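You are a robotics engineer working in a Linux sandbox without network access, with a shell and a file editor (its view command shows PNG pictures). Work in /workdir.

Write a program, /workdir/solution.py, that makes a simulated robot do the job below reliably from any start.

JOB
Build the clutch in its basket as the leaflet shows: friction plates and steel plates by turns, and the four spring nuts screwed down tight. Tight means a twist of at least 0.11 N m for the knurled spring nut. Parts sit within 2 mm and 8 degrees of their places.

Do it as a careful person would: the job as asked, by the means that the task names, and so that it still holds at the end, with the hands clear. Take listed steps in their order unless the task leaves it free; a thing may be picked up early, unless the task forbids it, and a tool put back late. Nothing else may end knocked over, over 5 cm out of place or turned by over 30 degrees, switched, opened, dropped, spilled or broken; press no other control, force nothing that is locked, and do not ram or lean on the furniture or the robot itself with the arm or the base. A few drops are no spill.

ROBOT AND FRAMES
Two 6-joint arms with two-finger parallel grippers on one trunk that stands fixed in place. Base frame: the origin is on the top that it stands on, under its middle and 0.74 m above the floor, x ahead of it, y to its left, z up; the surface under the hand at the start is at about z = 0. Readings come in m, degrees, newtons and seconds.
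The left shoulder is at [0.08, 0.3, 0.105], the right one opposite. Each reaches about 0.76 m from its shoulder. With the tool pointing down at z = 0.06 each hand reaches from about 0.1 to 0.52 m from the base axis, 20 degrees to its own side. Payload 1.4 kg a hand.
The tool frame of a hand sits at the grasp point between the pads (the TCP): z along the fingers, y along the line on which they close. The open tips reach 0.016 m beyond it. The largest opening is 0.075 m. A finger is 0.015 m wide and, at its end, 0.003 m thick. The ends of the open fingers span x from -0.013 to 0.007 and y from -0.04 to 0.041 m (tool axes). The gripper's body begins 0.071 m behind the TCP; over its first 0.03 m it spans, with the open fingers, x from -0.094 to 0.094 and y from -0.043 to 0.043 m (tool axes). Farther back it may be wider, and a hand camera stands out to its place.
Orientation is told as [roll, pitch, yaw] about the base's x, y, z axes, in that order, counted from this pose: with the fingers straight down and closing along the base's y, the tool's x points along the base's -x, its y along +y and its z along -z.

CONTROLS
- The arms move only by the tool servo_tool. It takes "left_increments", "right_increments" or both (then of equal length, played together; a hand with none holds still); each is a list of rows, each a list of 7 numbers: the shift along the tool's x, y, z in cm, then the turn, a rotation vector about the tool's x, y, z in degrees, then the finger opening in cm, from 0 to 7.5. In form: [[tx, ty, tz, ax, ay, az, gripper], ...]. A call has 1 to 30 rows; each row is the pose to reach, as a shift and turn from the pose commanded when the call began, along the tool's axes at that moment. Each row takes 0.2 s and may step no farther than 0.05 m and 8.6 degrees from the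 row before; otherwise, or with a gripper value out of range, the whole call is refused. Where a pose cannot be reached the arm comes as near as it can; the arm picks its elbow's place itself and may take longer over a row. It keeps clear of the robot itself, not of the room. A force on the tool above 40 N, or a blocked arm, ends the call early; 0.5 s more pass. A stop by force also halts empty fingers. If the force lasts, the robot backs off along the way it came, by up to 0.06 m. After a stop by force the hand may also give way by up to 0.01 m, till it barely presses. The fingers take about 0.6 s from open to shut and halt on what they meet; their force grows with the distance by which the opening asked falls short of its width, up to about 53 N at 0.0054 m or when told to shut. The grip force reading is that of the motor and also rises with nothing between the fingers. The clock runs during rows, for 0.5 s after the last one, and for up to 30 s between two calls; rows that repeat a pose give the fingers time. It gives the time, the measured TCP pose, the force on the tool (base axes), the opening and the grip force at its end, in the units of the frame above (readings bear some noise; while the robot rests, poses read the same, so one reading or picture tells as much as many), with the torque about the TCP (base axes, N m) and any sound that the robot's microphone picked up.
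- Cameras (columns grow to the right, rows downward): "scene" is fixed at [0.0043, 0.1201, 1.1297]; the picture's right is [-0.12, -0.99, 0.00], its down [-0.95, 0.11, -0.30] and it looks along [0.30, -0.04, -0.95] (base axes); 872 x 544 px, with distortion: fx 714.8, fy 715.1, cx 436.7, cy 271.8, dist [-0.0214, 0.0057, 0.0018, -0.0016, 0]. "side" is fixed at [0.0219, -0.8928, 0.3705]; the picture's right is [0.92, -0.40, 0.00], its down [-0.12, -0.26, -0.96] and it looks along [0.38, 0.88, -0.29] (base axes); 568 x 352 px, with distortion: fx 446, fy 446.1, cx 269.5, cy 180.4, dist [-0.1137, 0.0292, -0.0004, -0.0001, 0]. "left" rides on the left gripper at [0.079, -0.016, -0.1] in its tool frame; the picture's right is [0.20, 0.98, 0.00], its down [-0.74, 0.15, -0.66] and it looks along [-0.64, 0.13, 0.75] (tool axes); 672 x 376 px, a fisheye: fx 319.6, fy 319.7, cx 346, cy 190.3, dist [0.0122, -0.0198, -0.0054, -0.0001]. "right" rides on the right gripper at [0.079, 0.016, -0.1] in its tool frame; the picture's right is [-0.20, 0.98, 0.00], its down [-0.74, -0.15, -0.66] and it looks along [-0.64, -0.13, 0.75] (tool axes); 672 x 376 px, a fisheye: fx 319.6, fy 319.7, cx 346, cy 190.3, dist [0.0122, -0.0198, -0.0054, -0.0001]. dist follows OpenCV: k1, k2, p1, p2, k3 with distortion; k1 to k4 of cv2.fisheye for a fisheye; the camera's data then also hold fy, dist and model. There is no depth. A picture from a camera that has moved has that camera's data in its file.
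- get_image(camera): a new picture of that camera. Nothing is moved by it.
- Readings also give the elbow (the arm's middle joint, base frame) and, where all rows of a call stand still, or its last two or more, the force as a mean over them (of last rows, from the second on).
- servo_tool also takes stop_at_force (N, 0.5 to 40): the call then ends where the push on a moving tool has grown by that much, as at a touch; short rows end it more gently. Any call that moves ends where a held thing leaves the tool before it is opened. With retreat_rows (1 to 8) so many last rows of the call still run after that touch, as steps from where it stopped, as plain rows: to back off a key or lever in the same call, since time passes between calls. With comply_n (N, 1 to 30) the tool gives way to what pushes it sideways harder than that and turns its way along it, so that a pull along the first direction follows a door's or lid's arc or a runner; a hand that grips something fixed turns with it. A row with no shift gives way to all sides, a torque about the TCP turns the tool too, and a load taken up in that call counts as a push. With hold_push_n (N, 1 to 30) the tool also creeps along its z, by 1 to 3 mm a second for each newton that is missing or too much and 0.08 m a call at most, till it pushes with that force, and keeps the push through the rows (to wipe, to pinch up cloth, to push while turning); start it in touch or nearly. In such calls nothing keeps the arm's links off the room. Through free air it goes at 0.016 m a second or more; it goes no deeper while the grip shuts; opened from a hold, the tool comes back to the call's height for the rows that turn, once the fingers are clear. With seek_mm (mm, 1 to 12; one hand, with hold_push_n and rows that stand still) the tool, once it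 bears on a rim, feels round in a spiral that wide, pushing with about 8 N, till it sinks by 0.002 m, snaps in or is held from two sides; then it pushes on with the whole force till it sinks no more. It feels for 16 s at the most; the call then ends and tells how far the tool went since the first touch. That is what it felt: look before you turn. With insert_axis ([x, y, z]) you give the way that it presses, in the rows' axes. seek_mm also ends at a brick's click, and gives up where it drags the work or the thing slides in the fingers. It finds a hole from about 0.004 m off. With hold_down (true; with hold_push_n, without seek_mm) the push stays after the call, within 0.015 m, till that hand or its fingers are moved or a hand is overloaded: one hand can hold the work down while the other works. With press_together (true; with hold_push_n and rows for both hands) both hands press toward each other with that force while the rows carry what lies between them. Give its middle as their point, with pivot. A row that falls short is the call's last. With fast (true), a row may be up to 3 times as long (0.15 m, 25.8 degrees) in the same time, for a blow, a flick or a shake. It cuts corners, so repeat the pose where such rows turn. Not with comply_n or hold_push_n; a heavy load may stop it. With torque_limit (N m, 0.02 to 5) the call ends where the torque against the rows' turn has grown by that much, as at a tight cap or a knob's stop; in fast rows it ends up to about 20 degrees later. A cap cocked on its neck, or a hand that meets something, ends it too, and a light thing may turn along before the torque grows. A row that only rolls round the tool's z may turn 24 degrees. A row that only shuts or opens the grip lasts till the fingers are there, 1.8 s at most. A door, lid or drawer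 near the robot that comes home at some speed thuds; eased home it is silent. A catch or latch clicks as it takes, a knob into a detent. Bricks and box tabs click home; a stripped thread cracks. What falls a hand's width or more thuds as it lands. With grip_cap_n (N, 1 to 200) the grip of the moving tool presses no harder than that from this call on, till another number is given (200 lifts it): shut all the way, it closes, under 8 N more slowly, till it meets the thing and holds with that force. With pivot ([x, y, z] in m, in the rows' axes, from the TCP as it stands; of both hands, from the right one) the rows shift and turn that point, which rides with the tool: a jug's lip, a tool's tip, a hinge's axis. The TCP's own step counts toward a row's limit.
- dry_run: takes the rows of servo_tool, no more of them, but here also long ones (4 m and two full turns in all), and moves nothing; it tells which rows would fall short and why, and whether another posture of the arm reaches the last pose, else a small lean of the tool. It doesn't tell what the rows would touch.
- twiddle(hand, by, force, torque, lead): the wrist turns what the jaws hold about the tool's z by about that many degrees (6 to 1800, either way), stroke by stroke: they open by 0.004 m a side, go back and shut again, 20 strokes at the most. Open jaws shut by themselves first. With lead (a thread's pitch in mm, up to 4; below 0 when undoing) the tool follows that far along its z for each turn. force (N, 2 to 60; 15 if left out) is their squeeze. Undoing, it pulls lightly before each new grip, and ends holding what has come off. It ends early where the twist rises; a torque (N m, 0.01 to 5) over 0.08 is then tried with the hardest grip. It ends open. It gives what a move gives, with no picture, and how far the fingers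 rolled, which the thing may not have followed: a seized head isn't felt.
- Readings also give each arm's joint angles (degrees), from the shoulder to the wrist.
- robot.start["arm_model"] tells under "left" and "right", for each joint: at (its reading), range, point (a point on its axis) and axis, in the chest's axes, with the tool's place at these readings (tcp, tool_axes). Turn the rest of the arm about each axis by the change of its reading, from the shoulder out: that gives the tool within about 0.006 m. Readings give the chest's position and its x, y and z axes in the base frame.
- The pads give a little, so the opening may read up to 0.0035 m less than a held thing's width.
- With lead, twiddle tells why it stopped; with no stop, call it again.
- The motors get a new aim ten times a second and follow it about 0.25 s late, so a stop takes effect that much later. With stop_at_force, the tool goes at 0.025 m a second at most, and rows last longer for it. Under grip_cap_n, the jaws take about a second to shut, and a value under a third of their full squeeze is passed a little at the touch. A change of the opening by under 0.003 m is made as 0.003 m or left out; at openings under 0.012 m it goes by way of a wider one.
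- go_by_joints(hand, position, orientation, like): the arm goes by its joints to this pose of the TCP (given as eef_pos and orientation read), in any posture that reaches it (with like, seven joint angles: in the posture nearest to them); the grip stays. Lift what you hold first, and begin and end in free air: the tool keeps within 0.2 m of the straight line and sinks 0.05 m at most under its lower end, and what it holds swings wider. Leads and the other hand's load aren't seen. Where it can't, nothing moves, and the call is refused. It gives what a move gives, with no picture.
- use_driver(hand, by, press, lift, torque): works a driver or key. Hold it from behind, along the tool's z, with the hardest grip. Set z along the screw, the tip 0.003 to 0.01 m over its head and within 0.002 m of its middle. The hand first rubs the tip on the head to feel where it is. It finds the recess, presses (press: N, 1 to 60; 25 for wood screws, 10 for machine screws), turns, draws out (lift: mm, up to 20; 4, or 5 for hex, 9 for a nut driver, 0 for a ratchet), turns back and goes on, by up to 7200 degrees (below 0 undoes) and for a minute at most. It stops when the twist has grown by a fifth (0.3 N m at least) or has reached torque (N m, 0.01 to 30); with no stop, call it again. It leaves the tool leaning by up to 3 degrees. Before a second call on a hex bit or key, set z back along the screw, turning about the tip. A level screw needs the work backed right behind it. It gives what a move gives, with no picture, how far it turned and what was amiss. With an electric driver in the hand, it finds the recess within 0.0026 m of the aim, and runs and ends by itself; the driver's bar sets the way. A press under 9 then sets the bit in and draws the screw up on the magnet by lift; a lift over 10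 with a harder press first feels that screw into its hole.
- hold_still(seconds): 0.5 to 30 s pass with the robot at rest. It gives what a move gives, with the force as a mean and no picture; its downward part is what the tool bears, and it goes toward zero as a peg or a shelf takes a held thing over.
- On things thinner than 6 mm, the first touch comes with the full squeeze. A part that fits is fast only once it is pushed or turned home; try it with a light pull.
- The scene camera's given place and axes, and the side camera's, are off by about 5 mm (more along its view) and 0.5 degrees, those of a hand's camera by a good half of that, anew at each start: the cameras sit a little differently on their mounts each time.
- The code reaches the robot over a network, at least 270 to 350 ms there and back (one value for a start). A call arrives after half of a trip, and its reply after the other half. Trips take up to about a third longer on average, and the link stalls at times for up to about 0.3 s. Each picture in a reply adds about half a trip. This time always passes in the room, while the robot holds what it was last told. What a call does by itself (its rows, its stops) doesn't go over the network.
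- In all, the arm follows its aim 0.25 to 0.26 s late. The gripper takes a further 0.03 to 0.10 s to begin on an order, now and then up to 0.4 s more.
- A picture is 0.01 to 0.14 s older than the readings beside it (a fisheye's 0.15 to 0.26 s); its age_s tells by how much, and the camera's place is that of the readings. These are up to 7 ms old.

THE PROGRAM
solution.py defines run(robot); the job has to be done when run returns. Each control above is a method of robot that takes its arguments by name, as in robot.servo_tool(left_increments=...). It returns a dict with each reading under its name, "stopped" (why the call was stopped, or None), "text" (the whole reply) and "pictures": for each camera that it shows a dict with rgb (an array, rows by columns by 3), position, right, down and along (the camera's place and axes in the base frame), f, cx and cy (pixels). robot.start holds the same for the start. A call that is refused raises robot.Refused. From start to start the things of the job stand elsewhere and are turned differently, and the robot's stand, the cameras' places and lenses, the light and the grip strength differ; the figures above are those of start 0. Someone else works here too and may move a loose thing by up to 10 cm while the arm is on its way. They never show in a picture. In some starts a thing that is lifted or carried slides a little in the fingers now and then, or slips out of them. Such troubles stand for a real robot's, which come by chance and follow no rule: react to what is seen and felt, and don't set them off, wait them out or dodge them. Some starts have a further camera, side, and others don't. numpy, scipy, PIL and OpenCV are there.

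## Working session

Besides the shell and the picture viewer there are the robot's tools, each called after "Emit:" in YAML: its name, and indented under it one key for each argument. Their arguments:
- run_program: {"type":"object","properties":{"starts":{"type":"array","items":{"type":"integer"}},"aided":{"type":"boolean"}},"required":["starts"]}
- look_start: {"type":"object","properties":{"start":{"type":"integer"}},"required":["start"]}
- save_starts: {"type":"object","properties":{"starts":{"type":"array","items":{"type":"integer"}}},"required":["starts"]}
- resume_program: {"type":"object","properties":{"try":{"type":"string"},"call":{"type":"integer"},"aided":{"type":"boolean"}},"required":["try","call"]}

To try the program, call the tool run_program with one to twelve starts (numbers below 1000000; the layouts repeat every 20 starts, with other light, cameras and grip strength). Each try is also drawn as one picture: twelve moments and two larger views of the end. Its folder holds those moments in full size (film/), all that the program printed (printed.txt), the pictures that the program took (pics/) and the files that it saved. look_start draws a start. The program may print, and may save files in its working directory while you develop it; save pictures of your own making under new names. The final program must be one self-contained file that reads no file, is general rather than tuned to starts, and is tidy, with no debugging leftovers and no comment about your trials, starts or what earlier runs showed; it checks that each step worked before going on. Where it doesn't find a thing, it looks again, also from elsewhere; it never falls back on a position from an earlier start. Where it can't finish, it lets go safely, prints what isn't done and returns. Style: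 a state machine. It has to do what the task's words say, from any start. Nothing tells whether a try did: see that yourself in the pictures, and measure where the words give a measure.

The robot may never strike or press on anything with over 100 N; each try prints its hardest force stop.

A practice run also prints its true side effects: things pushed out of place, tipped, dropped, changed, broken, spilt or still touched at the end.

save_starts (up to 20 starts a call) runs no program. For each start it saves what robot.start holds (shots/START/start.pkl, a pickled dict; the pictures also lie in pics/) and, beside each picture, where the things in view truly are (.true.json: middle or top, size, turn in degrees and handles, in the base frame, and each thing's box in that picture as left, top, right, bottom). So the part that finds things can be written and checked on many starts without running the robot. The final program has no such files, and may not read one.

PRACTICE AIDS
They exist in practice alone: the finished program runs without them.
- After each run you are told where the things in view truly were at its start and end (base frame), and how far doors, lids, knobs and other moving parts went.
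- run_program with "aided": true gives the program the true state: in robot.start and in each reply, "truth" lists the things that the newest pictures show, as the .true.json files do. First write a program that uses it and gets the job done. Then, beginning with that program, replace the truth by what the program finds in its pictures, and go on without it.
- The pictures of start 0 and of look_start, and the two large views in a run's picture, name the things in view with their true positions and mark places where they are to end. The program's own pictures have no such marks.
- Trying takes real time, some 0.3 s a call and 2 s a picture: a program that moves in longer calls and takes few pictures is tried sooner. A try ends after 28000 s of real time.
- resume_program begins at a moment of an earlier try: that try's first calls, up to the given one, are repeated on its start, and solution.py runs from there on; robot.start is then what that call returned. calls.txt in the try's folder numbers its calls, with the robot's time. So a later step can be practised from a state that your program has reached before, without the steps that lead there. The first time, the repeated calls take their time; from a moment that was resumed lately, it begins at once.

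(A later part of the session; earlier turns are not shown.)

```bash
cd /workdir; cat src/h_scene.py; cat src/k_clutch.py
```

```text
from g_world import *


# ---------------------------------------------------------------- searching the scene camera's picture

CELL = 2.0
FIELD = np.stack(np.meshgrid(np.arange(0, 780, CELL), np.arange(-640, 640, CELL), 15, indexing="ij"), -1)[:, :, 0]
BANDS = {  # colour, inner and outer radius, weight
    BASKET: [("grey", 0, 74, 0.7), ("blue", 66, 100, 2.0), ("grey", 110, 122, -0.5)],
    HUB: [("grey", 0, 51, 1.0), ("grey", 58, 68, -0.7)],
    PRESSURE: [("red", 0, 51, 1.0), ("red", 58, 66, -0.7)],
    FRICTION: [("brown", 43, 53, 1.0), ("brown", 30, 39, -0.7), ("brown", 57, 64, -0.7)],
    STEEL: [("grey", 43, 52, 1.0), ("grey", 0, 34, -0.8), ("grey", 57, 63, -0.5)]}
LEANS = np.array([frame(about(Z, heading) @ about(Y, tilt * DEG)) for tilt in range(0, 81, 8)
                  for heading in np.linspace(0, 2 * np.pi, 1 + tilt // 3, endpoint=False)])
FLAT = np.array([8, 8, 0.5, 0.005, 0.005, 0.1])  # how far a level thing may stray in a fit


class Scene:
    """A picture of the bench from high up; the robot, and what has been found, is struck out."""

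    def __init__(self, view, arms):
        self.view = view
        self.grid = view.pixels(FIELD).astype(np.float32)
        rows, columns = np.indices(view.free.shape)
        x, y, _ = view.ground(np.stack([columns, rows], -1), 15).T.reshape(3, *rows.shape)
        self.open = view.free * ((x > 25) & (x < DEPTH) & (np.abs(y) < 635))
        ball = np.array([[x, y, z] for x in (-1, 1) for y in (-1, 1) for z in (-1, 1)])
        for arm in arms:
            tool, joints, _ = arm.chain.pose(arm.q, axes=True)
            self.strike(joints[0] + ball * [40, 105, 0] - joints[0, 2] * Z)
            if not view.fisheye:
                links = [joints[0] * [1, 1, 0], *joints[1:5]]
                for a, b in zip(links, links[1:]):
                    self.strike(np.vstack([a + ball * [42, 42, 25], b + ball * [42, 42, 25]]))
                self.strike(carry(tool, np.vstack(hand_points(arm.width))))
        self.strike(np.vstack([np.c_[around(58, 0, 12), np.full(12, z)] for z in (0, 25)]))
        self.bench = self.open.copy()

    def realigned(self, seen, true):
        """The change of the camera's pose that shows the true places where things were seen."""
        pixels, change, spread = self.view.pixels(np.array(seen)), np.zeros(6), np.r_[[8] * 3, [0.012] * 3]
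        for attempt in range(8):
            poses = self.view.pose @ from_twist(change + np.vstack([np.zeros(6), np.diag(spread) * 1e-3]))
            misses = (self.view.lens(carry(inv(poses), np.array(true))) - pixels).reshape(7, -1) / 0.6
            slope = (misses[1:] - misses[0]) * 1e3
            weighed = slope / (1 + misses[0] ** 2 / 9 * (attempt > 0))
            change -= spread * np.linalg.solve(weighed @ slope.T + np.eye(6), weighed @ misses[0] + change / spread)
        return from_twist(change)

    def strike(self, points, grow=1):
        hull = cv2.convexHull(self.view.pixels(points).round().astype(np.int32))
        cv2.fillConvexPoly(self.open, hull, 0)
        cv2.polylines(self.open, [hull], True, 0, grow)

    def strike_thing(self, thing):
        if thing.kind in PLATES:
            rim = self.view.pixels(carry(thing.pose, np.c_[around(48, 0, 36), np.ones(36)]))
            cv2.polylines(self.open, [rim.round().astype(np.int32)], True, 0, 15)
            for tab in around(57, 0, 6) if thing.kind is FRICTION else []:
                self.strike(carry(thing.pose, np.c_[tab + around(8, 0, 8), np.ones(8)]))
        else:
            self.strike(carry(thing.pose, thing.kind.hull[:8] if thing.kind is LEAFLET else thing.kind.hull), 3)

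    def plan(self, colour, struck=True):
        """A colour's map, seen from straight above."""
        return cv2.remap(self.view.colour(colour) * (self.open if struck else 1), self.grid, None, cv2.INTER_LINEAR)

    def match(self, kind, guesses, radius, spread=FLAT, others=()):
        fits = [fit(kind.shape, T, [self.view], spread, (3, 2, 2, 1.5, 1.5), others)
                for T in scan(kind.shape, guesses, self.view, radius, 2, others)]
        return max(fits, key=lambda found: found.score, default=Fit(guesses[0]))

    def leaflet(self):
        grey, best = self.plan("grey", False), (-np.inf,)
        ahead, aside = np.mgrid[-30:31, -125:126] * CELL
        for yaw in np.arange(-20, 21, 4) * DEG:
            x, y = ahead * np.cos(yaw) + aside * np.sin(yaw), aside * np.cos(yaw) - ahead * np.sin(yaw)
            depth = np.minimum(x, 208 + 0.15 * x - np.abs(y))
            bands = [(low < depth) & (depth < low + 12) for low in (0, -12)]
            scores = cv2.filter2D(grey, -1, bands[0] / bands[0].sum() - bands[1] / bands[1].sum())
            best = max(best, (scores.max(), yaw, scores.argmax()))
        foot = self.view.ground(self.grid.reshape(-1, 2)[best[2]], 0)[0]
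        guesses = [level(*foot, best[1] + turn * DEG) @ frame(about(Y, LEAFLET_LEAN)) for turn in (-2, 0, 2)]
        return Thing(LEAFLET, self.match(LEAFLET, guesses, 8, [5, 8, 3, 0.01, 0.08, 0.03]).pose) if best[0] > 0.4 else None

    def large(self, kind, count):
        """The best matches for a large part, by colour first and then by its edges."""
        radii, scores = norm(np.moveaxis(np.mgrid[-62:63, -62:63], 0, -1)) * CELL, 0
        for colour, inner, outer, weight in BANDS[kind]:
            band = (inner <= radii) & (radii < outer)
            scores = scores + cv2.filter2D(self.plan(colour), -1, band * weight / band.sum())
        found = []
        while len(found) < count and scores.max() > 0.45:
            index = np.unravel_index(scores.argmax(), scores.shape)
            scores[norm(FIELD - FIELD[index]) < 30] = 0
            base = RAIL_TOP * (kind not in (BASKET, HUB))
            x, y, _ = self.view.ground(self.grid[index], base + kind.hull[:, 2].max() / 5)[0]
            guesses = level(x, y, base, np.arange(0, kind.period, 6 * DEG))
            best = self.match(kind, guesses, 8, LOOSE * [1, 1, 0.1, 1, 1, 1] if kind is PRESSURE else FLAT)
            found.append(Thing(kind, best.pose))
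            self.strike_thing(found[-1])
        return found

    def tray(self, side, plates):
        """A tray's pose, from the square that its plates lie on and from its own edges."""
        cells = np.c_[around(PITCH / 2 ** 0.5, 45, 4), np.zeros(4)]
        spots = np.array([plate.at * [1, 1, 0] for plate in plates])
        poses = np.array([level(*spot, yaw) @ level(*-cell)
                          for spot in spots for cell in cells for yaw in np.arange(-30, 30) * DEG])
        misses = spots[:, None] - carry(poses, cells)[:, None]
        near = norm(misses)[..., None] < 15
        poses = shifted(poses, (misses * near).sum((1, 2)) / near.sum((1, 2)))
        costs = (np.minimum(norm(misses).min(2), 15) ** 2).sum(1) / 200
        return min(zip(poses[costs < costs.min() + 0.15], costs[costs < costs.min() + 0.15]), key=lambda option:
                   option[1] - sum(self.view.likeness(kinds[side].shape, option[0]) for kinds in (TRAYS, FITTINGS)))[0]

    def unlikeness(self, kind, contour):
        """How unlike a small part on bare wood a patch of the picture is, and where it lies."""
        view, eye = self.view, self.view.pose[:3, 3]
        at = view.ground(contour[:, 0].mean(0), TRAY_TOP + 5)[0]
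        across = tipped(unit(at - eye))[:, :2]
        sides = cv2.minAreaRect((view.rays(contour[:, 0]) @ across * norm(at - eye)).astype(np.float32))[1]
        sides = np.array(sides) + {"blue": -2.5, "grey": 2.3, "brass": 0.5}[kind.colour]
        unround = np.abs(sides - 2 * kind.radius)
        unfit = np.abs(sides - sides.clip(min(2 * kind.radius, np.ptp(kind.hull[:, 2])), 2 * kind.size))
        miss = (unround + (unfit + 0.2 * unround)[::-1]).min()
        ring = view.pixels(at + around(kind.size + 8, 0, 24) @ across.T)
        ring = tuple(np.clip(ring.round().astype(int), 0, view.size - 1).T[::-1])
        miss += 14 * max(0, 0.85 - np.maximum(view.colour("wood")[ring], 0.75 * (self.open[ring] == 0)).mean())
        if kind.colour == "brass" or miss > 12:
            return miss, at
        inside = cv2.drawContours(np.zeros_like(self.open), [contour], -1, 1, -1) > 0
        cold = np.percentile(view.colour("cold")[inside], 85)
        light = view.tone[inside].mean(1) / np.median(view.tone[ring].mean(1))
        miss += 25 * max(0, 0.68 - cold if kind is SPRING else max(cold - 0.55, 0.33 - cold))
        return miss + 25 * max(0, light.mean() - 0.92, 0.6 - light.min() if kind is PIN else light.min() - 0.7), at

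    def small(self, kind, count, middle, blanks, limit):
        """The likeliest places of a small part: near the middle of the work, and off the blanks, where a closer
        look has found nothing."""
        ranked, found = [], []
        colour = "grey" if kind is SPRING else kind.colour
        for colour, least, doubt in (colour, 0.5, 0), (colour, 0.2, 2), (colour, 0.8, 2), ("blue", 0.3, 2):
            patches = (self.view.colour(colour) * self.open > least).astype(np.uint8)
            for contour in cv2.findContours(patches, cv2.RETR_EXTERNAL, cv2.CHAIN_APPROX_NONE)[0]:
                if 8 <= len(contour) < 200 and (colour != "blue" or kind is SPRING):
                    miss, at = self.unlikeness(kind, contour)
                    miss += max(0, norm(at - middle) - 500) / 10 + 5 * sum(norm((at - blank)[:2]) < 15 for blank in blanks)
                    ranked.append((miss + doubt, at, contour))
        for miss, at, contour in sorted(ranked, key=lambda item: item[0]):
            if miss < limit and len(found) < count and all(norm(at - thing.at) > 14 for thing in found):
                self.strike(self.view.ground(contour[:, 0], 0), 3)
                found.append(Thing(kind, level(*at), miss))
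        return found

    def news(self, kind, earlier):
        """How much each pixel has taken on a part's colour since an earlier scene, 0 to 1."""
        now, then = (np.log(cv2.GaussianBlur(scene.view.rgb.astype(np.float32), (0, 0), 0.8) + 10) for scene in (self, earlier))
        change = np.abs(now - then - np.median(now - then, (0, 1))).max(-1)
        return np.clip(change / 0.08 - 0.7, 0, 1) * self.view.colour(kind.colour) * self.bench * earlier.bench

    def fallen(self, kind, earlier, near, things):
        """The likeliest poses of a part that has left the fingers near a point since an earlier scene, however it lies."""
        view, signs, eye = self.view, self.news(kind, earlier), self.view.pose[:3, 3]
        scale = view.focal[0] / norm(near - eye)
        shares = cv2.blur(signs, (int(2 * kind.radius * scale) + 1,) * 2)
        pixels = np.moveaxis(np.indices(signs.shape)[::-1], 0, -1)
        best = np.unravel_index((shares / (1 + (norm(pixels - view.pixels(near)) / scale / 250) ** 2)).argmax(), shares.shape)
        at = view.ground(pixels[best], 30)[0]
        if shares[best] < (0.3 if kind in SMALL else 0.08):
            return []
        if kind in SMALL:
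            return [landed(kind, level(*at), eye - at, things)]
        shifts = np.moveaxis(np.mgrid[-30:31, -30:31], 0, -1).reshape(-1, 1, 1, 2)
        rings = np.array([np.c_[around(radius, 0, 36), np.full(36, 2)] for radius in (45, 50, 61, 32)])
        rated = []
        for T in shifted(LEANS, at):
            column, row = np.moveaxis(np.clip(view.pixels(carry(T, rings)).round().astype(int) + shifts, 0, view.size - 1), -1, 0)
            scores = signs[row, column].mean(-1) @ [0.5, 0.5, -0.3, -0.3 if kind in PLATES else 0]
            rated.append((scores.max(), frame(T[:3, :3], view.ground(view.pixels(at) + shifts[scores.argmax()], 30)[0])))
        fits = []
        for share, T in sorted(rated, key=lambda item: -item[0])[:24]:
            T = landed(kind, T, eye - at, things)
            found = self.match(kind, T @ level(yaw=np.arange(0, kind.period, 6 * DEG)), 4, [3, 3, 3, 0.1, 0.1, 0.1], hiders(things))
            T = landed(kind, found.pose, eye - at, things)
            fits.append(Fit(T, found.score + 0.5 * share - T[2, 3] / 300))
        self.fits = sorted(fits, key=lambda found: -found.score)
        return [found.pose for found in self.fits[:4] if found.score > 0.4]
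from i_close import *


# ---------------------------------------------------------------- the clutch

THREAD = 6.0  # how far over its seat a nut rests on the stud before it is screwed down


class Step:
    """A part and its seat on the basket. entry: the height over the seat at which it starts to engage;
    drops: the heights over the seat at which it may be let go; tolerance: how well it must be lined up."""

    def __init__(self, kind, seat, entry, drops, drop_cost, tolerance):
        self.kind, self.seat, self.entry = kind, seat, entry
        self.drops, self.drop_cost, self.tolerance = np.array(drops, float), drop_cost, tolerance
        self.rides = kind not in (SPACER, FRICTION)
        self.highest = int(entry - 4 * (kind is STEEL))


def leaflet_steps():
    steps = [Step(SPACER, level(z=36), 37, [1, 8, 15, 22, 28], 0.03, 1.2),
             Step(HUB, level(z=40), 30, [1, 6], 0.2, 1.0)]
    height = 44.5
    for kind in (FRICTION, STEEL) * 3 + (FRICTION,):
        steps.append(Step(kind, level(z=height), 70 - height, np.arange(70, 80) - height, 0.1, 0.8))
        height += 3 if kind is FRICTION else 2
    steps += [Step(PRESSURE, level(z=62.8), 41, [1, 6, 10, 14, 18, 22], 0.06, 1.0),
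              Step(BEARING, level(z=86.8), 6, [0.5, 2], 0.3, 0.8),
              Step(PIN, level(z=92.8), 13, [0.5, 3, 6], 0.15, 0.6)]
    steps += [Step(SPRING, level(*post, 82), 33, [1, 6, 11, 16], 0.05, 1.0) for post in POSTS]
    return steps + [Step(NUT, level(*post, 101), 9, [THREAD], 0, 0.7) for post in POSTS]


STEPS = leaflet_steps()
BORE = Shape()  # the bearing's inner ring, which the pin's head covers
BORE.ring(3.85, 0, 20)
BORE.ring(6.4, 0, 20)


class Clutch:
    """What is built so far. The hub, with all that rides on it, turns freely about the shaft by twist."""

    def __init__(self, basket):
        self.basket, self.parts, self.twist = basket, [], 0.0

    @property
    def step(self):
        return STEPS[len(self.parts)]

    def seat(self, step):
        return self.basket.pose @ level(yaw=self.twist * step.rides) @ step.seat

    def turn_to(self, twist):
        self.twist = twist
        for part, step in zip(self.parts, STEPS):
            part.pose, part.close = self.seat(step), True

    def add(self, part):
        self.parts.append(part)
        self.turn_to(self.twist)

    def hiders(self, offset):
        return [(part.kind.shape, offset @ part.pose) for part in [self.basket] + self.parts]

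    def register(self, view, load=()):
        """Finds the basket and the hub's twist in a picture; gives what takes their poses to the hand's frame."""
        found = measure_large(BASKET, varied(self.basket.pose, (-4, 0, 4)), view, 9, hiders(self.parts) + list(load))
        if found.score < 0.3:
            raise Trouble("the basket is not to be made out")
        offset, rotor = found.pose @ inv(self.basket.pose), Shape()
        for step in STEPS[1:len(self.parts)]:
            if step.rides:
                rotor.join(step.kind.shape, step.seat[:3, 3])
        if not len(rotor.points):
            return offset
        others = self.hiders(offset)[:1] + list(load)
        guesses = found.pose @ level(yaw=self.twist + np.arange(-24, 25, 2) * DEG)
        guess = max(guesses, key=lambda T: view.likeness(rotor, T, others))
        turned = fit(rotor, guess, [view], [0.1, 0.1, 0.1, 0.001, 0.001, 0.05], (3, 2, 1.5, 1.5), others)
        if turned.score > 0.3 and turned.count > 40:
            self.turn_to(yaw_of(inv(found.pose) @ turned.pose))
        return offset

    def find_due(self, view):
        """Looks for the part that is due at and over its seat; gives the seat and the fit, in the hand's frame."""
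        kind = self.step.kind
        offset = self.register(view, [(kind.shape, self.seat(self.step))] if kind in (HUB, *PLATES) else [])
        seat, others = offset @ self.seat(self.step), self.hiders(offset)
        if kind in LARGE:
            turns = np.arange(-kind.period / 2, kind.period / 2, 5 * DEG) / DEG
            guesses = varied(seat, range(0, self.step.highest, 4), (0,), (0, 7, 14)) + varied(seat, [self.step.highest], turns)
            astray = measure_large(kind, guesses, view, 3, others, [3, 3, 3, 0.05, 0.05, 0.05])
            seated = measure_large(kind, varied(seat, turns=(-2, 0, 2)), view, 1.5, others, [1, 1, 1, 0.01, 0.01, 0.03])
            return seat, seated if seated.score > astray.score - 0.03 else astray
        fits = [fit(kind.shape, seat @ level(z=rise), [view], [0.3, 0.3, 3, 0.02, 0.02, 0.001], (3, 2, 2, 1.5), others)
                for rise in range(0, 13, 2)]
        found = max(fits, key=lambda found: found.score)
        if tint(kind, found.pose, view) < 0.25 or kind is PIN and view.likeness(BORE, seat) > 0.16:
            found.score = 0.0
        return seat, found
```

```bash
cd /workdir; sed -n 312,345p src/l_job.py; cat src/g_world.py; cat src/i_close.py
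```

```text
        hand.arrive(move.pick @ move.grip)
        if not hand.squeeze(move.width):
            raise Trouble(f"the fingers missed the {kind.name}")
        hand.take(part, move.pick)
        if kind in SMALL:
            hand.held[1, 3] = inv(move.grip)[1, 3]
        self.grasped, self.lifted, self.retries = hand.held, hand.above(hand.pose())[1], 0
        hand.straight(self.lifted, pace=0.25)
        return self.study_load

    def mind_load(self):
        if not self.hand.holds(self.move.width):
            raise Trouble(f"the {self.part.kind.name} slipped out")

    def measure_load(self, view):
        """Finds how the part sits in the fingers; it may have slid or swung between them."""
        hand, kind = self.hand, self.part.kind
        tool, pinch = hand.pose(), frame(p=(TIP - 4) * Z)
        if kind in LARGE:
            held, slides, radius, spread = hand.held, [0], 6, LOOSE / 2
        else:
            held, slides, radius, spread = self.grasped, np.arange(-6, 6.1, 1.5), 0, [1, 0.5, 0.6, 0.02, 0.05, 0.001]
        rolls, yaws = ((-5, 0, 5), (-5, -2.5, 0, 2.5, 5)) if kind in PLATES else ((0,), (0,))
        swings = np.array([[roll, pitch, yaw] for roll in rolls for pitch in range(-20, 21, 5) for yaw in yaws]) * DEG
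        slid, swung = tool @ frame(p=np.outer(slides, X)), pinch @ frame(rotation(swings)) @ inv(pinch)
        found = measure_large(kind, slid @ held, view, radius, (), spread)
        other = measure_large(kind, (slid[:, None] @ swung @ held).reshape(-1, 4, 4), view, radius, (), spread)
        found = other if other.score > found.score + 0.05 else found
        if found.score < 0.25:
            raise Trouble(f"the {kind.name} is not to be made out in the fingers")
        hand.held = inv(tool) @ found.pose

    def study_load(self):
        """Sees how a small part sits in the fingers while there is plain wood behind it."""
from f_calib import *


# ---------------------------------------------------------------- the things on the bench

DEPTH = 730.0  # of the work space


class Kind:
    """A sort of part. period: the turn in degrees that leaves it the same, 0 if it is round."""

    def __init__(self, name, shape, colour=None, count=1, period=360):
        self.name, self.shape, self.colour, self.count, self.period = name, shape, colour, count, period * DEG
        rims = [(around(tube[3], 0, 12 if tube[3] < 20 else 24) + tube[:2], z) for tube in shape.tubes for z in tube[4:6]]
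        hull = [np.insert(rim, 2, z, 1) for rim, z in rims]
        signs = np.stack(np.meshgrid(*[(-1, 1)] * 3), -1).reshape(-1, 3)
        self.hull = np.vstack(hull + [middle + half * signs for middle, half in shape.blocks])
        self.size = norm(self.hull).max()
        self.radius = norm(self.hull[:, :2]).max()


BASKET = Kind("basket", basket_shape(), "grey", period=180)
HUB = Kind("hub", hub_shape(), "grey", period=90)
FRICTION = Kind("friction plate", friction_shape(), "brown", 4, 60)
STEEL = Kind("steel plate", steel_shape(), "grey", 3, 30)
PRESSURE = Kind("pressure plate", pressure_shape(), "red", period=90)
SPACER = Kind("spacer", bush_shape(9.6, 16, 4), "brass", 1, 0)
BEARING = Kind("bearing", bush_shape(3.85, 12.9, 6, (6.4, 10.3)), "grey", 1, 0)
PIN = Kind("pin", pin_shape(), "grey", 1, 0)
SPRING = Kind("spring", bush_shape(5.85, 8, 11.25, rounded=1.2), "blue", 4, 0)
NUT = Kind("nut", bush_shape(3.15, 9.8, 6, sunk=1.0), "brass", 4, 0)
LEAFLET = Kind("leaflet", leaflet_shape())
TRAYS = {side: Kind("tray", tray_shape(side)) for side in (1, -1)}
FITTINGS = {side: Kind("fittings", fittings_shape(side)) for side in (1, -1)}
PLATES = FRICTION, STEEL
LARGE, SMALL = (HUB, PRESSURE, *PLATES), (SPRING, SPACER, NUT, BEARING, PIN)


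class Thing:
    """close: a hand's camera has measured it; seen: where the scene camera last had it;
    doubt: how unlike its kind it looked there; sided: it matters which of its ends is up."""

    def __init__(self, kind, pose, doubt=0.0):
        self.kind, self.pose, self.doubt = kind, pose, doubt
        self.close, self.seen, self.sided = False, pose[:3, 3], kind is PIN

    @property
    def at(self):
        return self.pose[:3, 3]

    def distance(self, points):
        if self.kind in SMALL and not self.close:
            return np.maximum(norm((points - self.at)[..., :2]) - self.kind.size, points[..., 2] - TRAY_TOP - 2 * self.kind.size)
        return self.kind.shape.distance((points - self.at) @ self.pose[:3, :3])

    def bounds(self):
        if self.kind in SMALL:
            return self.at - 2 * self.kind.size, self.at + 2 * self.kind.size
        hull = carry(self.pose, self.kind.hull)
        return hull.min(0) - 1, hull.max(0) + 1


def gaps(things, points, reach, slack=0.0):
    """The least distance of each set of points from the bench and from each thing, up to reach."""
    found = [(points[..., 2] - slack).min(-1)]
    slack = np.broadcast_to(slack, points.shape[:-1])
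    first, last = points.reshape(-1, 3).min(0), points.reshape(-1, 3).max(0)
    for thing in things:
        low, high = thing.bounds() + np.array([[-1], [1]]) * (reach + slack.max())
        if (low < last).all() and (high > first).all():
            near = ((points > low) & (points < high)).all(-1)
            distances = np.full(near.shape, float(reach))
            distances[near] = thing.distance(points[near]) - slack[near]
            found.append(distances.min(-1))
    return np.minimum(found, reach)


def landed(kind, T, way, things):
    """Where a part comes to rest that sinks along a line through its pose, from over the clutch."""
    poses = shifted(T, way / way[2] * (np.arange(0, 130, 2.0) - T[2, 3])[:, None])
    blocked = gaps(things, carry(poses, kind.hull), 1).min(0) < -1.5
    return poses[min(np.flatnonzero(blocked).max(initial=0) + 1, len(poses) - 1)]


def stands(arms):
    """The arms' feet, the camera's pole, and the far end of the work space, where there may be a wall."""
    s = Shape()
    s.block((DEPTH + 100, 0, 0), (100, 1000, 700))
    for arm in arms:
        s.block((*arm.chain.base[:2], 0), (37, 106, 50))
        s.tube(0, 52, 0, 95, arm.chain.base[:2])
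        s.tube(0, 34, 0, 400, arm.chain.base[:2])
    s.tube(0, 54, 0, 20)
    s.tube(0, 44, 0, 75)
    s.tube(0, 20, 0, 700, (-15, 0))
    return Thing(Kind("stand", s), level())


def hiders(things):
    return [(thing.kind.shape, thing.pose) for thing in things]
from h_scene import *


# ---------------------------------------------------------------- measuring with a hand's camera

GOOD = 0.4  # the score of a fit that can be trusted
FLIP = frame(about(X, np.pi))
SPIRAL = np.arange(90) + 0.5
AXES = about(Z, SPIRAL * 2.39996)[..., 0] * np.sqrt(1 - (1 - SPIRAL / 45) ** 2)[:, None] + Z * (1 - SPIRAL / 45)[:, None]


def in_sight(thing, view, share=0.4):
    return (norm(thing.at - view.pose[:3, 3]) < 290
            and len(view.outline(thing.kind.shape, thing.pose)[0]) > share * len(thing.kind.shape.points))


def varied(T, rises=(0,), turns=(0,), tilts=(0,)):
    """Poses near one; the angles are in degrees."""
    leans = [frame(about(axis, tilt * DEG)) for tilt in tilts for axis in np.c_[around(1, 0, 6), np.zeros(6)][:6 if tilt else 1]]
    return [shifted(T, Z * rise) @ lean @ level(yaw=turn * DEG) for rise in rises for turn in turns for lean in leans]


def measure_large(kind, guesses, view, radius, others=(), spread=LOOSE):
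    """The best fit of a part near some guessed poses."""
    fits = [fit(kind.shape, T, [view], spread, others=others) for T in scan(kind.shape, guesses, view, radius, 1.5, others)]
    best = max(fits, key=lambda found: found.score, default=Fit(guesses[0]))
    return fit(kind.shape, best.pose, [view], spread, (3, 2, 1.5), others)


def explained(kind, view, pixels, things):
    """Which of these pixels may owe a small part's colour to the things that are known."""
    points = view.ground(pixels, np.arange(110, -1, -2.5))
    shaded, alike = np.zeros(points.shape[:2], bool), np.zeros(points.shape[:2], bool)
    for thing in things:
        low, high = thing.bounds()
        near = ((points > low - 2) & (points < high + 2)).all(-1)
        if thing.kind is BASKET and kind.colour == "blue":
            alike[near] |= (thing.distance(points[near]) < 1) & (points[near][:, 2] < 11)
        elif thing.kind is PRESSURE:
            shaded[near] |= thing.distance(points[near]) < 0
        elif thing.kind.colour == kind.colour or thing.kind is LEAFLET or kind.colour == "grey" and thing.kind is FRICTION:
            alike[near] |= thing.distance(points[near]) < 1.5
    return (alike & (np.cumsum(shaded, 0) == 0)).any(0)


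def find_blobs(kind, near, view, things, reach):
    """The outlines of patches of a small part's colour, the nearest to a point first."""
    mask = view.colour(kind.colour) > 0.5
    if kind.colour == "grey":
        mask &= cv2.dilate(view.colour("blue"), np.ones((7, 7))) < 0.8
    centre, scale = view.pixels(near), view.focal[0] / norm(near - view.pose[:3, 3])
    rows, columns = np.indices(mask.shape)
    close = np.hypot(columns - centre[0], rows - centre[1]) < (reach + 2.5 * kind.size) * scale
    mask &= close
    if mask.any():
        mask[mask] = ~explained(kind, view, np.c_[columns[mask], rows[mask]], things)
    light, blobs = view.tone.mean(-1), []
    for patches in (mask, mask & (light < 0.93 * np.median(light[close]))) if mask.any() else ():
        patches = cv2.morphologyEx(patches.astype(np.uint8), cv2.MORPH_CLOSE, np.ones((3, 3)))
        patches = cv2.morphologyEx(patches, cv2.MORPH_OPEN, np.ones((3, 3)))
        for contour in cv2.findContours(patches, cv2.RETR_EXTERNAL, cv2.CHAIN_APPROX_NONE)[0]:
            hull = cv2.convexHull(contour)
            size = np.sqrt(cv2.contourArea(hull) / np.pi) / scale / kind.radius
            if 0.6 < size < 1.9 and norm(centroid(hull) - centre) < (reach + 0.7 * kind.size) * scale:
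                blobs.append(hull)
        if blobs:
            break
    return sorted(blobs, key=lambda hull: norm(centroid(hull) - centre))


def centroid(hull):
    moments = cv2.moments(hull.astype(np.float32))
    return np.array([moments["m10"], moments["m01"]]) / (moments["m00"] + 1e-9)


def overlap(kind, T, view, blob):
    """How well a pose's silhouette covers a blob; bright steel mirrors the wood, so its blob is smaller."""
    hull = cv2.convexHull(view.pixels(carry(T, kind.hull)).astype(np.float32))
    common = cv2.intersectConvexConvex(hull, blob.astype(np.float32))[0]
    spare = (cv2.contourArea(hull) - common) * (0.25 if kind.colour == "grey" else 1)
    return common / (cv2.contourArea(blob) + spare)


def tint(kind, T, view):
    """How much of a small part's silhouette has its colour."""
    inside = np.zeros_like(view.free)
    cv2.fillConvexPoly(inside, cv2.convexHull(view.pixels(carry(T, kind.hull)).round().astype(np.int32)), 1)
    return (view.colour(kind.colour) * inside).sum() / ((inside * view.free).sum() + 1)


def fuse(fits, floor):
    """The mean of several fits of a round part, each weighed by what it knows."""
    first, normal, pull = fits[0].pose, 0, 0
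    for found in fits:
        turn = np.kron(np.eye(2), first[:3, :3].T @ found.pose[:3, :3])
        scale = whitener(found.information, floor) @ turn.T
        relative = inv(first) @ found.pose
        normal = normal + scale.T @ scale
        pull = pull + scale.T @ scale @ to_twist(frame(tipped(relative[:3, 2]), relative[:3, 3]))
    return first @ from_twist(np.linalg.solve(normal, pull))


def measure_small(kind, near, views, things, reach=14):
    """A small part's pose, however it lies, from pictures taken from different sides; things: what is fixed nearby."""
    others = hiders(thing for thing in things if thing.kind in (BASKET, *LARGE) and norm(thing.at - near) < 150)
    blobs = [(view, blob) for view in views for blob in find_blobs(kind, near, view, things, reach)[:1]]
    if len(blobs) < 2:
        return Fit(level(*near))
    normal, pull = np.eye(3) / 100, near / 100
    for view, blob in blobs:
        across = np.eye(3) - np.outer(*[view.rays(centroid(blob))[0]] * 2)
        normal, pull = normal + across, pull + across @ view.pose[:3, 3]
    middle = np.linalg.solve(normal, pull)
    axes = np.vstack([Z, np.c_[around(1, 0, 24), np.zeros(24)][:24 if kind is PIN else 12], AXES[:90 if kind is PIN else 45]])
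    rises = (0, -9) if kind is PIN else (0,)  # often only the pin's head shows as grey
    rated = []
    for T in [frame(tipped(axis), middle + rise * axis) for axis in axes for rise in rises]:
        poses = [(scan(kind.shape, [T], view, 4, 1, others) or [T])[0] for view, _ in blobs]
        rated.append((sum(overlap(kind, pose, view, blob) + view.likeness(kind.shape, pose, others)
                          for pose, (view, blob) in zip(poses, blobs)), poses))
    best = Fit(level(*near))
    for _, poses in rated[:len(rises)] + sorted(rated[len(rises):], key=lambda item: -item[0])[:5]:
        for lean in (0.15, 0.02):
            fits = [fit(kind.shape, pose, [view], [3, 3, 3, lean, lean, 0.01], (3, 2, 2, 1.5), others)
                    for pose, (view, _) in zip(poses, blobs)]
            if any(found.information is None for found in fits):
                break
            T = fuse(fits, [0.7] * 3 + [0.03] * 3)
            poses = [frame(T[:3, :3], found.pose[:3, 3]) for found in fits]
        else:
            score = np.mean([found.score * overlap(kind, found.pose, *blob) ** 0.7 for found, blob in zip(fits, blobs)])
            score += 0.03 * (abs(wrap(tilt_of(T), 90 * DEG)) < 8 * DEG) - 0.03 * max(0, -3 - carry(T, kind.hull)[:, 2].min())
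            best = max(best, Fit(T, score), key=lambda found: found.score)
    return best


def resting(kind, T, trays):
    """Sets a measured small part down on the surface under it, squarely if it stands or lies."""
    tilt, heading = tilt_of(T), np.arctan2(T[1, 2], T[0, 2])
    if abs(wrap(tilt, 90 * DEG)) < 8 * DEG:
        tilt -= wrap(tilt, 90 * DEG)
    T = level(*T[:3, 3], heading) @ frame(about(Y, tilt))
    lowest = carry(T, kind.hull)[:, 2].min()
    on_tray = min((tray.distance(T[:3, 3] * [1, 1, 0]) for tray in trays), default=0)
    floors = [z for z, there in ((0, on_tray > -8), (TRAY_TOP, on_tray < 6)) if there]
    rise = min((z - lowest for z in floors), key=abs)
    return shifted(T, Z * rise * (abs(rise) < 5.5))
```

```bash
cd /workdir; cat src/j_plan.py; cat src/k_hand.py
```

```text
from i_learn import *


# ---------------------------------------------------------------- choosing a grasp

NUT_OPENING = 26.5


def side_grips(kind, width, low, high, tilts, places=(level(),), step=2.0, extra=0.0):
    """Ways to pinch a part across the y axis of each place, on the line from low to high along its z.

    Each is the tool's pose in the part's frame, the part's width there, and a cost.
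    """
    grips, line = [], np.linspace(low, high, 17)[:, None] * Z
    offsets = np.stack(np.meshgrid(np.arange(-4, 5, 2), 0, np.arange(TIP - 13.5, TIP + 7, step)), -1).reshape(-1, 3)
    fingers = np.vstack([hand_points(width)[0], hand_points(width + 6)[0]])
    for tilt in tilts:
        tools = frame(about(Y, tilt * DEG) @ DOWN, Z * (low + high) / 2) @ frame(p=-offsets)
        x, _, z = np.moveaxis(carry(inv(tools), line), -1, 0)
        inside = np.minimum.reduce([TIP + 1 - z, FINGER_BACK - x, 0.72 * (x - np.interp(-z, -FINGER[:, 0], FINGER[:, 1]))])
        hold = np.clip(inside / 3.5, 0, 1).mean(1) * (high - low) / min(high - low, 10)
        costs = 2.5 * np.maximum(1 - hold, 0) + 0.02 * np.abs(offsets[:, 0]) + 0.01 * np.abs(offsets[:, 2] - 9) + extra
        for place in places:
            good = (hold > 0.33) & (kind.shape.distance(carry(place @ tools, fingers)).min(1) > -0.9)
            grips += [(place @ tool, width, cost) for tool, cost in zip(tools[good], costs[good])]
    return grips


def rim_grips(kind, inner, outer, thick, turn, extra=0.0):
    places = [level(yaw=turn * DEG) @ level((inner + outer) / 2, yaw=side * np.pi / 2) for side in (1, -1)]
    return [grip for grip in side_grips(kind, outer - inner, 0, thick, range(-20, 21, 10), places, 1.0, extra)
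            if carry(grip[0], Z[None] * TIP)[0, 2] > -4.5]


def round_grips(kind, low, high, step=2.0, sweep=90):
    return side_grips(kind, 2 * kind.radius, low, high, np.arange(-sweep, sweep + 1, 5 * step), step=step)


def end_grips(kind):
    across = frame(np.array([Y, Z, X]).T)
    return side_grips(kind, 2 * kind.hull[:, 2].max(), -kind.radius + 1, kind.radius - 1, [0], [across, FLIP @ across], extra=0.5)


def all_grips():
    return {
        SPACER: round_grips(SPACER, -4, 4, 1.0),
        HUB: side_grips(HUB, 68, 38, 56, range(-30, 31, 10), [level(yaw=45 * DEG)], 4.0),
        FRICTION: rim_grips(FRICTION, 41.9, 60, 3, 0) + rim_grips(FRICTION, 41.9, 53.3, 3, 30, 0.5),
        STEEL: rim_grips(STEEL, 38.35, 53, 2, 0),
        PRESSURE: side_grips(PRESSURE, 35.2, 10, 24, range(-30, 31, 10), level(yaw=np.arange(0, 90, 15) * DEG), 3.0),
        BEARING: round_grips(BEARING, -6, 6),
        PIN: round_grips(PIN, 0, 11, sweep=180),
        SPRING: round_grips(SPRING, -10, 10) + end_grips(SPRING),
        NUT: round_grips(NUT, -6, 6, sweep=180) + end_grips(NUT)}


def turns_of(kind):
    return level(yaw=np.arange(0, 2 * np.pi - 0.01, kind.period or 15 * DEG))


def hand_cloud(*widths):
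    """Points on the hand's body and on its fingers at these openings, and the further room that each point needs."""
    body = hand_points(0)[1]
    points = np.vstack([body] + [hand_points(width)[0] for width in widths])
    return points, 6.0 * (np.arange(len(points)) < len(body))


def awkwardness(arm, tools, steepest):
    """The cost of poses for their lean and for the arm's posture; infinite where it cannot take them."""
    lean = np.arccos(np.clip(-tools[..., 2, 2], -1, 1)) / DEG
    costs = np.full(lean.shape, np.inf)
    tried = lean < steepest
    if tried.any():
        poses = tools[tried]
        camera = (poses @ arm.mount)[:, :3, 3]
        wrist = poses[:, :3, 3] - poses[:, :3, :3] @ arm.chain.hand
        eye_out, wrist_out = norm((np.array([camera, wrist]) - arm.chain.base)[..., :2])
        room = np.minimum(eye_out - np.interp(camera[:, 2], [100, 160], [165, 125]), wrist_out - 135)
        cramp = np.where((eye_out > 70) & (wrist_out > 85), np.maximum(25 - room, 0) / 50 + np.maximum(-room, 0) / 50, np.inf)
        costs[tried] = (lean[tried] / 38) ** 2 + arm.strain(poses) + cramp
    return costs


def crowding(things, tools, widths, least, ample):
    """The cost of poses for what is near the hand; infinite where less than the least room is left."""
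    points, slack = hand_cloud(*widths)
    room = gaps(things, carry(tools, points) + 1.5 * Z, ample, slack)
    return np.where(room.min(0) > least, (((ample - room) / (ample - least)) ** 2).sum(0), np.inf)


class Move:
    """A part's way in one grasp: pick and goal are its poses, grip is the tool's pose in its frame."""

    def __init__(self, cost, arm=None, pick=None, grip=None, width=None, gap=None, goal=None):
        self.cost, self.arm, self.pick, self.grip, self.width, self.gap, self.goal = cost, arm, pick, grip, width, gap, goal


def plan_move(arms, thing, grips, things, goals, goal_costs, hover, steepest, banned=(), swing=0.0):
    """The cheapest grasp that suits both where the part is and one of its goal poses, with room to swing it there."""
    picks = thing.pose @ turns_of(thing.kind)
    if thing.kind in SMALL and not thing.sided:
        picks = np.concatenate([picks, picks @ FLIP])
    tools, widths, own = map(np.array, zip(*grips))
    room = (1.8, 5.0) if thing.kind in PLATES else (0.6, 2.5)
    options = []
    for arm in arms:
        taking = awkwardness(arm, picks @ tools[:, None], 50) + own[:, None]
        grip, pick = np.nonzero(np.isfinite(taking))
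        if len(grip):
            taking[grip, pick] += 2 * crowding(things, picks[pick] @ tools[grip], (), 0, 10)
        for tool in banned:
            apart = to_twist(inv(tool) @ picks @ tools[:, None])
            taking += 1.5 * ((norm(apart[..., :3]) < 15) & (norm(apart[..., 3:]) < 25 * DEG))
        usable = np.isfinite(taking).any(1)
        giving = awkwardness(arm, goals @ tools[usable, None], steepest) + goal_costs
        options += [(take.min() + give.min(), arm, k, take, give)
                    for k, take, give in zip(np.flatnonzero(usable), taking[usable], giving)]
    best = Move(np.inf)
    for bound, arm, k, take, give in sorted(options, key=lambda option: option[0]):
        if bound >= best.cost:
            break
        choices = []
        for gap, extra in ((min(6, (OPEN - widths[k]) / 2), 0), (3, 0.6)):
            tried = np.flatnonzero(take + give.min() + extra < best.cost)
            if len(tried):
                openings = widths[k] + 2 * gap, widths[k]
                costs = take[tried] + extra + 2.8 * crowding(things, picks[tried] @ tools[k], openings, 0, 4.5)
                choices.append((costs.min(), gap, tried[costs.argmin()]))
        cost, gap, pick = min(choices)
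        tried = np.flatnonzero(give + cost < best.cost)
        if len(tried):
            placed = goals[tried] @ tools[k]
            raised = shifted(placed, np.maximum(hover - goals[tried, 2, 3], 0)[:, None] * Z)
            costs = cost + give[tried] + arm.strain(raised) + crowding(things, placed, (widths[k] + 4, widths[k]), *room)
            costs += np.minimum(arm.strain(goals[tried] @ level(yaw=-swing) @ tools[k]), 2) * (swing > 0)
            if costs.min() < best.cost:
                best = Move(costs.min(), arm, picks[pick], tools[k], widths[k], gap, goals[tried[costs.argmin()]])
    return best


def stroke_room(arm, centre, grip, things, sweep=150):
    """For each turn of a nut's pose in steps of 5 degrees clockwise, how many more steps the hand can give it."""
    tools = centre @ level(yaw=-np.arange(0, 360, 5) * DEG) @ grip
    costs = awkwardness(arm, tools, 50)
    free = (costs < 1.4) & np.isfinite(crowding(things, tools, (NUT_OPENING,), -0.5, 1))
    ahead = (np.arange(72)[:, None] + np.arange(sweep // 5 + 1)) % 72
    return np.cumprod(free[ahead], 1).sum(1) - 1, costs[ahead]


def plan_stroke(arm, centre, things):
    """The grip on a nut from which the hand can turn it farthest, and the angles of that stroke."""
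    options = []
    for tilt in (0, -10, 10, -20, 20):
        grip = frame(about(Y, tilt * DEG) @ DOWN) @ frame(p=[0, 0, 3.5 - TIP])
        room, costs = stroke_room(arm, centre, grip, things)
        first = np.argmax(room - np.minimum(costs, 1).mean(1))
        options.append((room[first] - 0.4 * abs(tilt), level(yaw=-5 * first * DEG) @ grip, room[first]))
    _, grip, room = max(options, key=lambda option: option[0])
    return grip, -np.arange(room + 1) * 5 * DEG
from j_plan import *
from k_clutch import *


# ---------------------------------------------------------------- an arm at work

STANCES = np.array(np.meshgrid([-14, 0, 12, 25, 38], [-20, 0, 20], np.arange(-105, 106, 35), [170, 205, 250])).reshape(4, -1)


def clear_of_robot(tool):
    """A step forward, for a pose that is close to the arms' feet or the camera's pole."""
    return X * np.interp(tool[0, 3], [130, 200], [18, 0]) * (abs(tool[1, 3]) < 450)


class Hand(Arm):
    """An arm that finds its way among the things on the bench, looks at them and carries them."""

    def __init__(self, robot, side, things):
        super().__init__(robot, side)
        self.things = things
        self.load, self.held = None, None  # the part in the fingers, and its pose in the tool's frame
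        self.margin = 35.0
        self.bays = [np.array([-100, self.sign * 590, 190.0]), np.array([20, self.sign * 540, 170.0])]
        self.parked = False

    def obstacles(self):
        return [thing for thing in self.things if thing is not self.load]

    def cloud(self):
        points = hand_cloud(max(self.width, self.grip))[0]
        return np.vstack([points, carry(self.held, self.load.kind.hull)]) if self.load else points

    def go(self, path, **options):
        """Follows a path; where it is out of reach or blocked, the arm goes back the way it came."""
        self.parked, way = False, np.concatenate([[self.pose()], path])
        if not self.follow(path, **options):
            reason = self.reply["stopped"]
            if not reason and norm((path[-1] - self.pose())[:3, 3]) < 3 < norm((path[-1] - way[0])[:3, 3]):
                return
            if not reason:
                if not self.sure:
                    self.barred.append(self.q)
                if not self.follow(way[norm(self.joints(way) - self.q).argmin()::-1], free=False, pace=0.4):
                    self.back_out()
            raise Trouble(f"the {self.side} arm stopped short: {reason or 'out of reach or blocked'}")

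    def back_out(self):
        """Leaves a spot that is too close to the robot itself, in the first direction that is clear."""
        for way in (Z, Z + X / 2, Z + X, Z / 2 + X, Z + Y, Z - Y, X):
            if not self.falls_short(shifted(self.pose(), [22 * unit(way)]))[0]:
                self.play(shifted(self.command, [22 * unit(way)] * 3))
                break

    def straight(self, goal, **options):
        self.go(self.eased(between(self.pose(), goal, np.linspace(0.2, 1, 5))), **options)

    def arrive(self, goal, tolerance=1.3):
        """Goes straight to a pose; if it comes to rest beside it, it backs off and comes again, aiming off by that much."""
        aim = goal
        for attempt in range(4):
            if attempt:
                self.straight(aim @ frame(p=-12 * Z), pace=0.4, rest=0)
            run_up = norm(aim[:3, 3] - self.pose()[:3, 3]) > 6 or attempt
            self.straight(aim, pace=0.2, free=False)
            miss = goal[:3, 3] - self.pose()[:3, 3]
            if norm(miss) < tolerance + 0.3 * attempt:
                return
            aim = shifted(aim, np.clip(miss, -3, 3) * (0.8 if run_up else 0))

    def reaches(self, *goals, margin=4.0):
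        """Whether the arm keeps clear of the robot itself at and around these poses; if not, it bars the first."""
        jitter = np.r_[np.c_[around(margin, 0, 4), np.zeros(4)], [0 * Z, -1.5 * margin * Z]]
        for goal in goals:
            ahead = self.eased(shifted(goal, 8 * clear_of_robot(goal) + 40 * Z))
            way = np.r_[np.linspace(self.q, self.joints(ahead), 14)[1:], np.linspace(*self.joints(np.array([ahead, goal])), 6)]
            if self.falls_short(np.concatenate([self.pose(way), shifted(goal, jitter)]))[-7:].any():
                self.barred.append(self.joints(goals[0]))
                return False
        return True

    def above(self, tool):
        """The poses from which to come to a grasp, and to which to lift from it."""
        out = clear_of_robot(tool)
        return self.eased(shifted(tool @ frame(p=-38 * Z), out)), self.eased(shifted(tool, 35 * Z + out))

    def route(self, goal, berth):
        """An arc to a pose over whatever is in between, that keeps this far from the arm's foot where it can."""
        way = to_twist(inv(self.pose()) @ goal)
        count = 4 + int(max(norm(way[:3]) / 15, norm(way[3:]) / (7 * DEG)))
        path = self.pose(np.linspace(self.q, self.joints(goal), count))
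        out = (path[:, :3, 3] - self.chain.base) * [1, 1, 0]
        slope = (berth - 150) / 8 * np.minimum(np.arange(count), np.arange(count)[::-1])
        path = shifted(path, unit(out) * np.clip(berth - norm(out), 0, slope)[:, None])
        path[:, 0, 3] += np.clip(berth - 40 - path[:, 0, 3], 0, slope) * (np.abs(path[:, 1, 3]) < 300) * (berth > 220)
        lifts = np.arange(0, 190, 10.0)
        raised = self.eased(shifted(path[:, None], lifts[:, None] * Z))
        room = gaps(self.obstacles(), carry(raised, self.cloud()), self.margin + 6 * bool(self.load)).min(0)
        heights = path[:, 2, 3] + lifts[room.argmax(1)]
        heights = np.maximum.reduce([heights, np.r_[heights[1:], 0], np.r_[0, heights[:-1]]])
        for _ in range(count * count):
            heights[1:-1] = np.maximum(heights[1:-1], (heights[2:] + heights[:-2]) / 2)
        path[:, 2, 3] = heights
        return self.eased(path)

    def travel(self, goal):
        """Goes to a pose by the first route that is within reach."""
        for berth in (215, 260, 310, 360):
            path = self.route(goal, berth)
            if not self.falls_short(path[np.linspace(0, len(path) - 1, min(len(path), 30)).astype(int)]).any():
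                break
        else:
            self.barred.append(self.joints(goal))
            raise Trouble(f"the {self.side} arm finds no way to {goal[:3, 3].round()}")
        pace = 0.7 if self.load else 1.0
        if path[0, 2, 3] > self.pose()[2, 3] + 8:
            self.straight(path[0], pace=pace, rest=0)
        if path[-1, 2, 3] > goal[2, 3] + 8:
            self.go(path, pace=pace, rest=0)
            self.straight(goal, pace=0.5)
        else:
            self.go(np.concatenate([path[:-1], [goal]]), pace=pace)

    def facing(self, target, lean=0, sway=0, roll=0):
        heading = np.arctan2(*(target - self.chain.base)[1::-1])
        return about(Z, heading) @ about(Y, -lean * DEG) @ about(X, sway * DEG) @ about(Z, roll * DEG) @ DOWN

    def park(self):
        if not self.parked:
            self.travel(self.eased(frame(self.facing(self.bays[0], 10), self.bays[0])))
            self.parked = True
        if not self.sure:
            self.rejoin()

    def snap(self):
        return take_view(self, self.robot.get_image(camera=self.side)["pictures"][self.side])

    def stance(self, target, unlike=(), wish=None, farther=0):
        """A pose to look at a point from, if there is one: steeply and from another side than the given views, or as wished."""
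        lean, sway, roll, distance = STANCES
        R = self.facing(target, lean, sway, roll)
        sight = R @ unit(np.array([-0.45, 0.09 * self.sign, 0.89]))
        eyes = target - sight * (distance + farther)[:, None]
        poses = frame(R, eyes - R @ self.eye()[:3, 3])
        costs = 0.2 * awkwardness(self, poses, 50) + (distance - 170) / 60 + 0.5 * (lean < 0)
        if wish is None:
            costs += (np.arccos(-sight[:, 2]) / (45 * DEG)) ** 2 + 0.15 * norm(self.joints(poses) - self.q) + np.abs(sway) / 80
        else:
            costs += np.abs(lean - wish[0]) / 15 + np.abs(roll - wish[1]) / 35 + np.abs(sway) / 10
        for view in unlike:
            costs += np.maximum(45 - np.arccos(np.clip(sight @ unit(target - view.pose[:3, 3]), -1, 1)) / DEG, 0) / 10
        rays = target + (eyes - target)[:, None] * np.linspace(0.12, 0.8, 18)[:, None]
        tall = [thing for thing in self.things if thing.kind not in SMALL and norm((thing.at - target)[:2]) > 20]
        costs += 0.3 * (8 - gaps(tall, rays, 8).min(0))
        costs[gaps(self.obstacles(), carry(poses, self.cloud()), self.margin).min(0) < self.margin] = np.inf
        for k in np.argsort(costs)[:40]:
            if np.isfinite(costs[k] + self.strain(poses[k])) and self.reaches(poses[k]):
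                return poses[k]
        return None

    def look(self, target, unlike=(), **options):
        """Takes a picture of a point; gives None if this hand cannot."""
        pose = self.stance(target, unlike, **options)
        if pose is None:
            return None
        self.travel(pose)
        return self.snap()

    def settle(self, goal, point, tolerance):
        """Comes down to a pose, and again from above until this point of the tool is near enough its place."""
        for attempt in range(3):
            if attempt or self.pose()[2, 3] < goal[2, 3] + 4:
                self.straight(shifted(goal, 7 * Z), pace=0.25, rest=0)
            self.straight(goal, pace=0.12)
            miss = (carry(goal, point[None]) - carry(self.pose(), point[None]))[0]
            if norm(miss[:2]) < tolerance * (1 + 0.2 * attempt) and abs(miss[2]) < 2:
                return

    def squeeze(self, width):
        """Shuts the fingers gently on something this wide; tells whether they hold it."""
        self.set_grip(width + 2, 2)
        self.set_grip(0, 4)
        return self.holds(width)

    def holds(self, width):
        return self.grip == 0 and -4.5 < self.width - width < 2

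    def take(self, thing, pose):
        self.load, self.held, self.bare_sag = thing, inv(self.pose()) @ pose, self.sag

    def circle(self, goal, radius):
        """Feels about in a spiral that ends at a pose."""
        angles = np.arange(0, 4 * np.pi, 0.5)
        spiral = about(Z, angles)[..., 0] * radius * np.sin(angles / 4)[:, None]
        self.go(shifted(goal, np.vstack([spiral, 0 * Z])), pace=0.04, free=False)

    def sink(self, goal, slack):
        """Lowers the load to a pose bit by bit, feeling about where it stays too far above; tells whether it came down."""
        height = max(self.pose()[2, 3] - goal[2, 3], 0.1)
        for aim in shifted(goal, np.linspace(height, 0, 2 + int(height // 13))[1:, None] * Z):
            self.straight(aim, pace=0.07, free=False)
            for radius in (2, 4):
                if self.pose()[2, 3] > aim[2, 3] + slack:
                    self.circle(aim, radius)
            if self.pose()[2, 3] > aim[2, 3] + slack:
                return False
        return True

    def twist(self, centres, grip, torque):
        """Turns what the fingers hold through these poses; gives the pose reached and whether the torque stopped it."""
        stopped = not self.follow(shifted(centres @ grip, -1.5 * Z), free=False, torque_limit=torque)
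        if stopped and "torque" not in (self.reply["stopped"] or ""):
            raise Trouble(f"the {self.side} arm stopped short in a turn")
        reached = np.abs(yaw_of(inv(centres @ grip @ frame(DOWN)) @ self.pose() @ frame(DOWN))).argmin()
        self.straight(centres[reached] @ grip, free=False, rest=0)
        return reached, stopped

    def let_go(self, opening, clear=0.0):
        """Opens the fingers and draws them straight back, until their tips are over the given height."""
        self.set_grip(opening, 6)
        if self.load:
            self.load.pose = self.pose() @ self.held
            self.load, self.sag = None, self.bare_sag
        tool = self.pose()
        back = max(25, (clear - carry(tool, Z[None] * TIP)[0, 2]) / max(-tool[2, 2], 0.5))
        self.straight(tool @ frame(p=-25 * Z), pace=0.25, rest=2 * (back == 25))
        if back > 25:
            self.straight(self.eased(shifted(tool @ frame(p=-25 * Z), (25 - back) * tool[2, 2] * Z)), pace=0.5)
```

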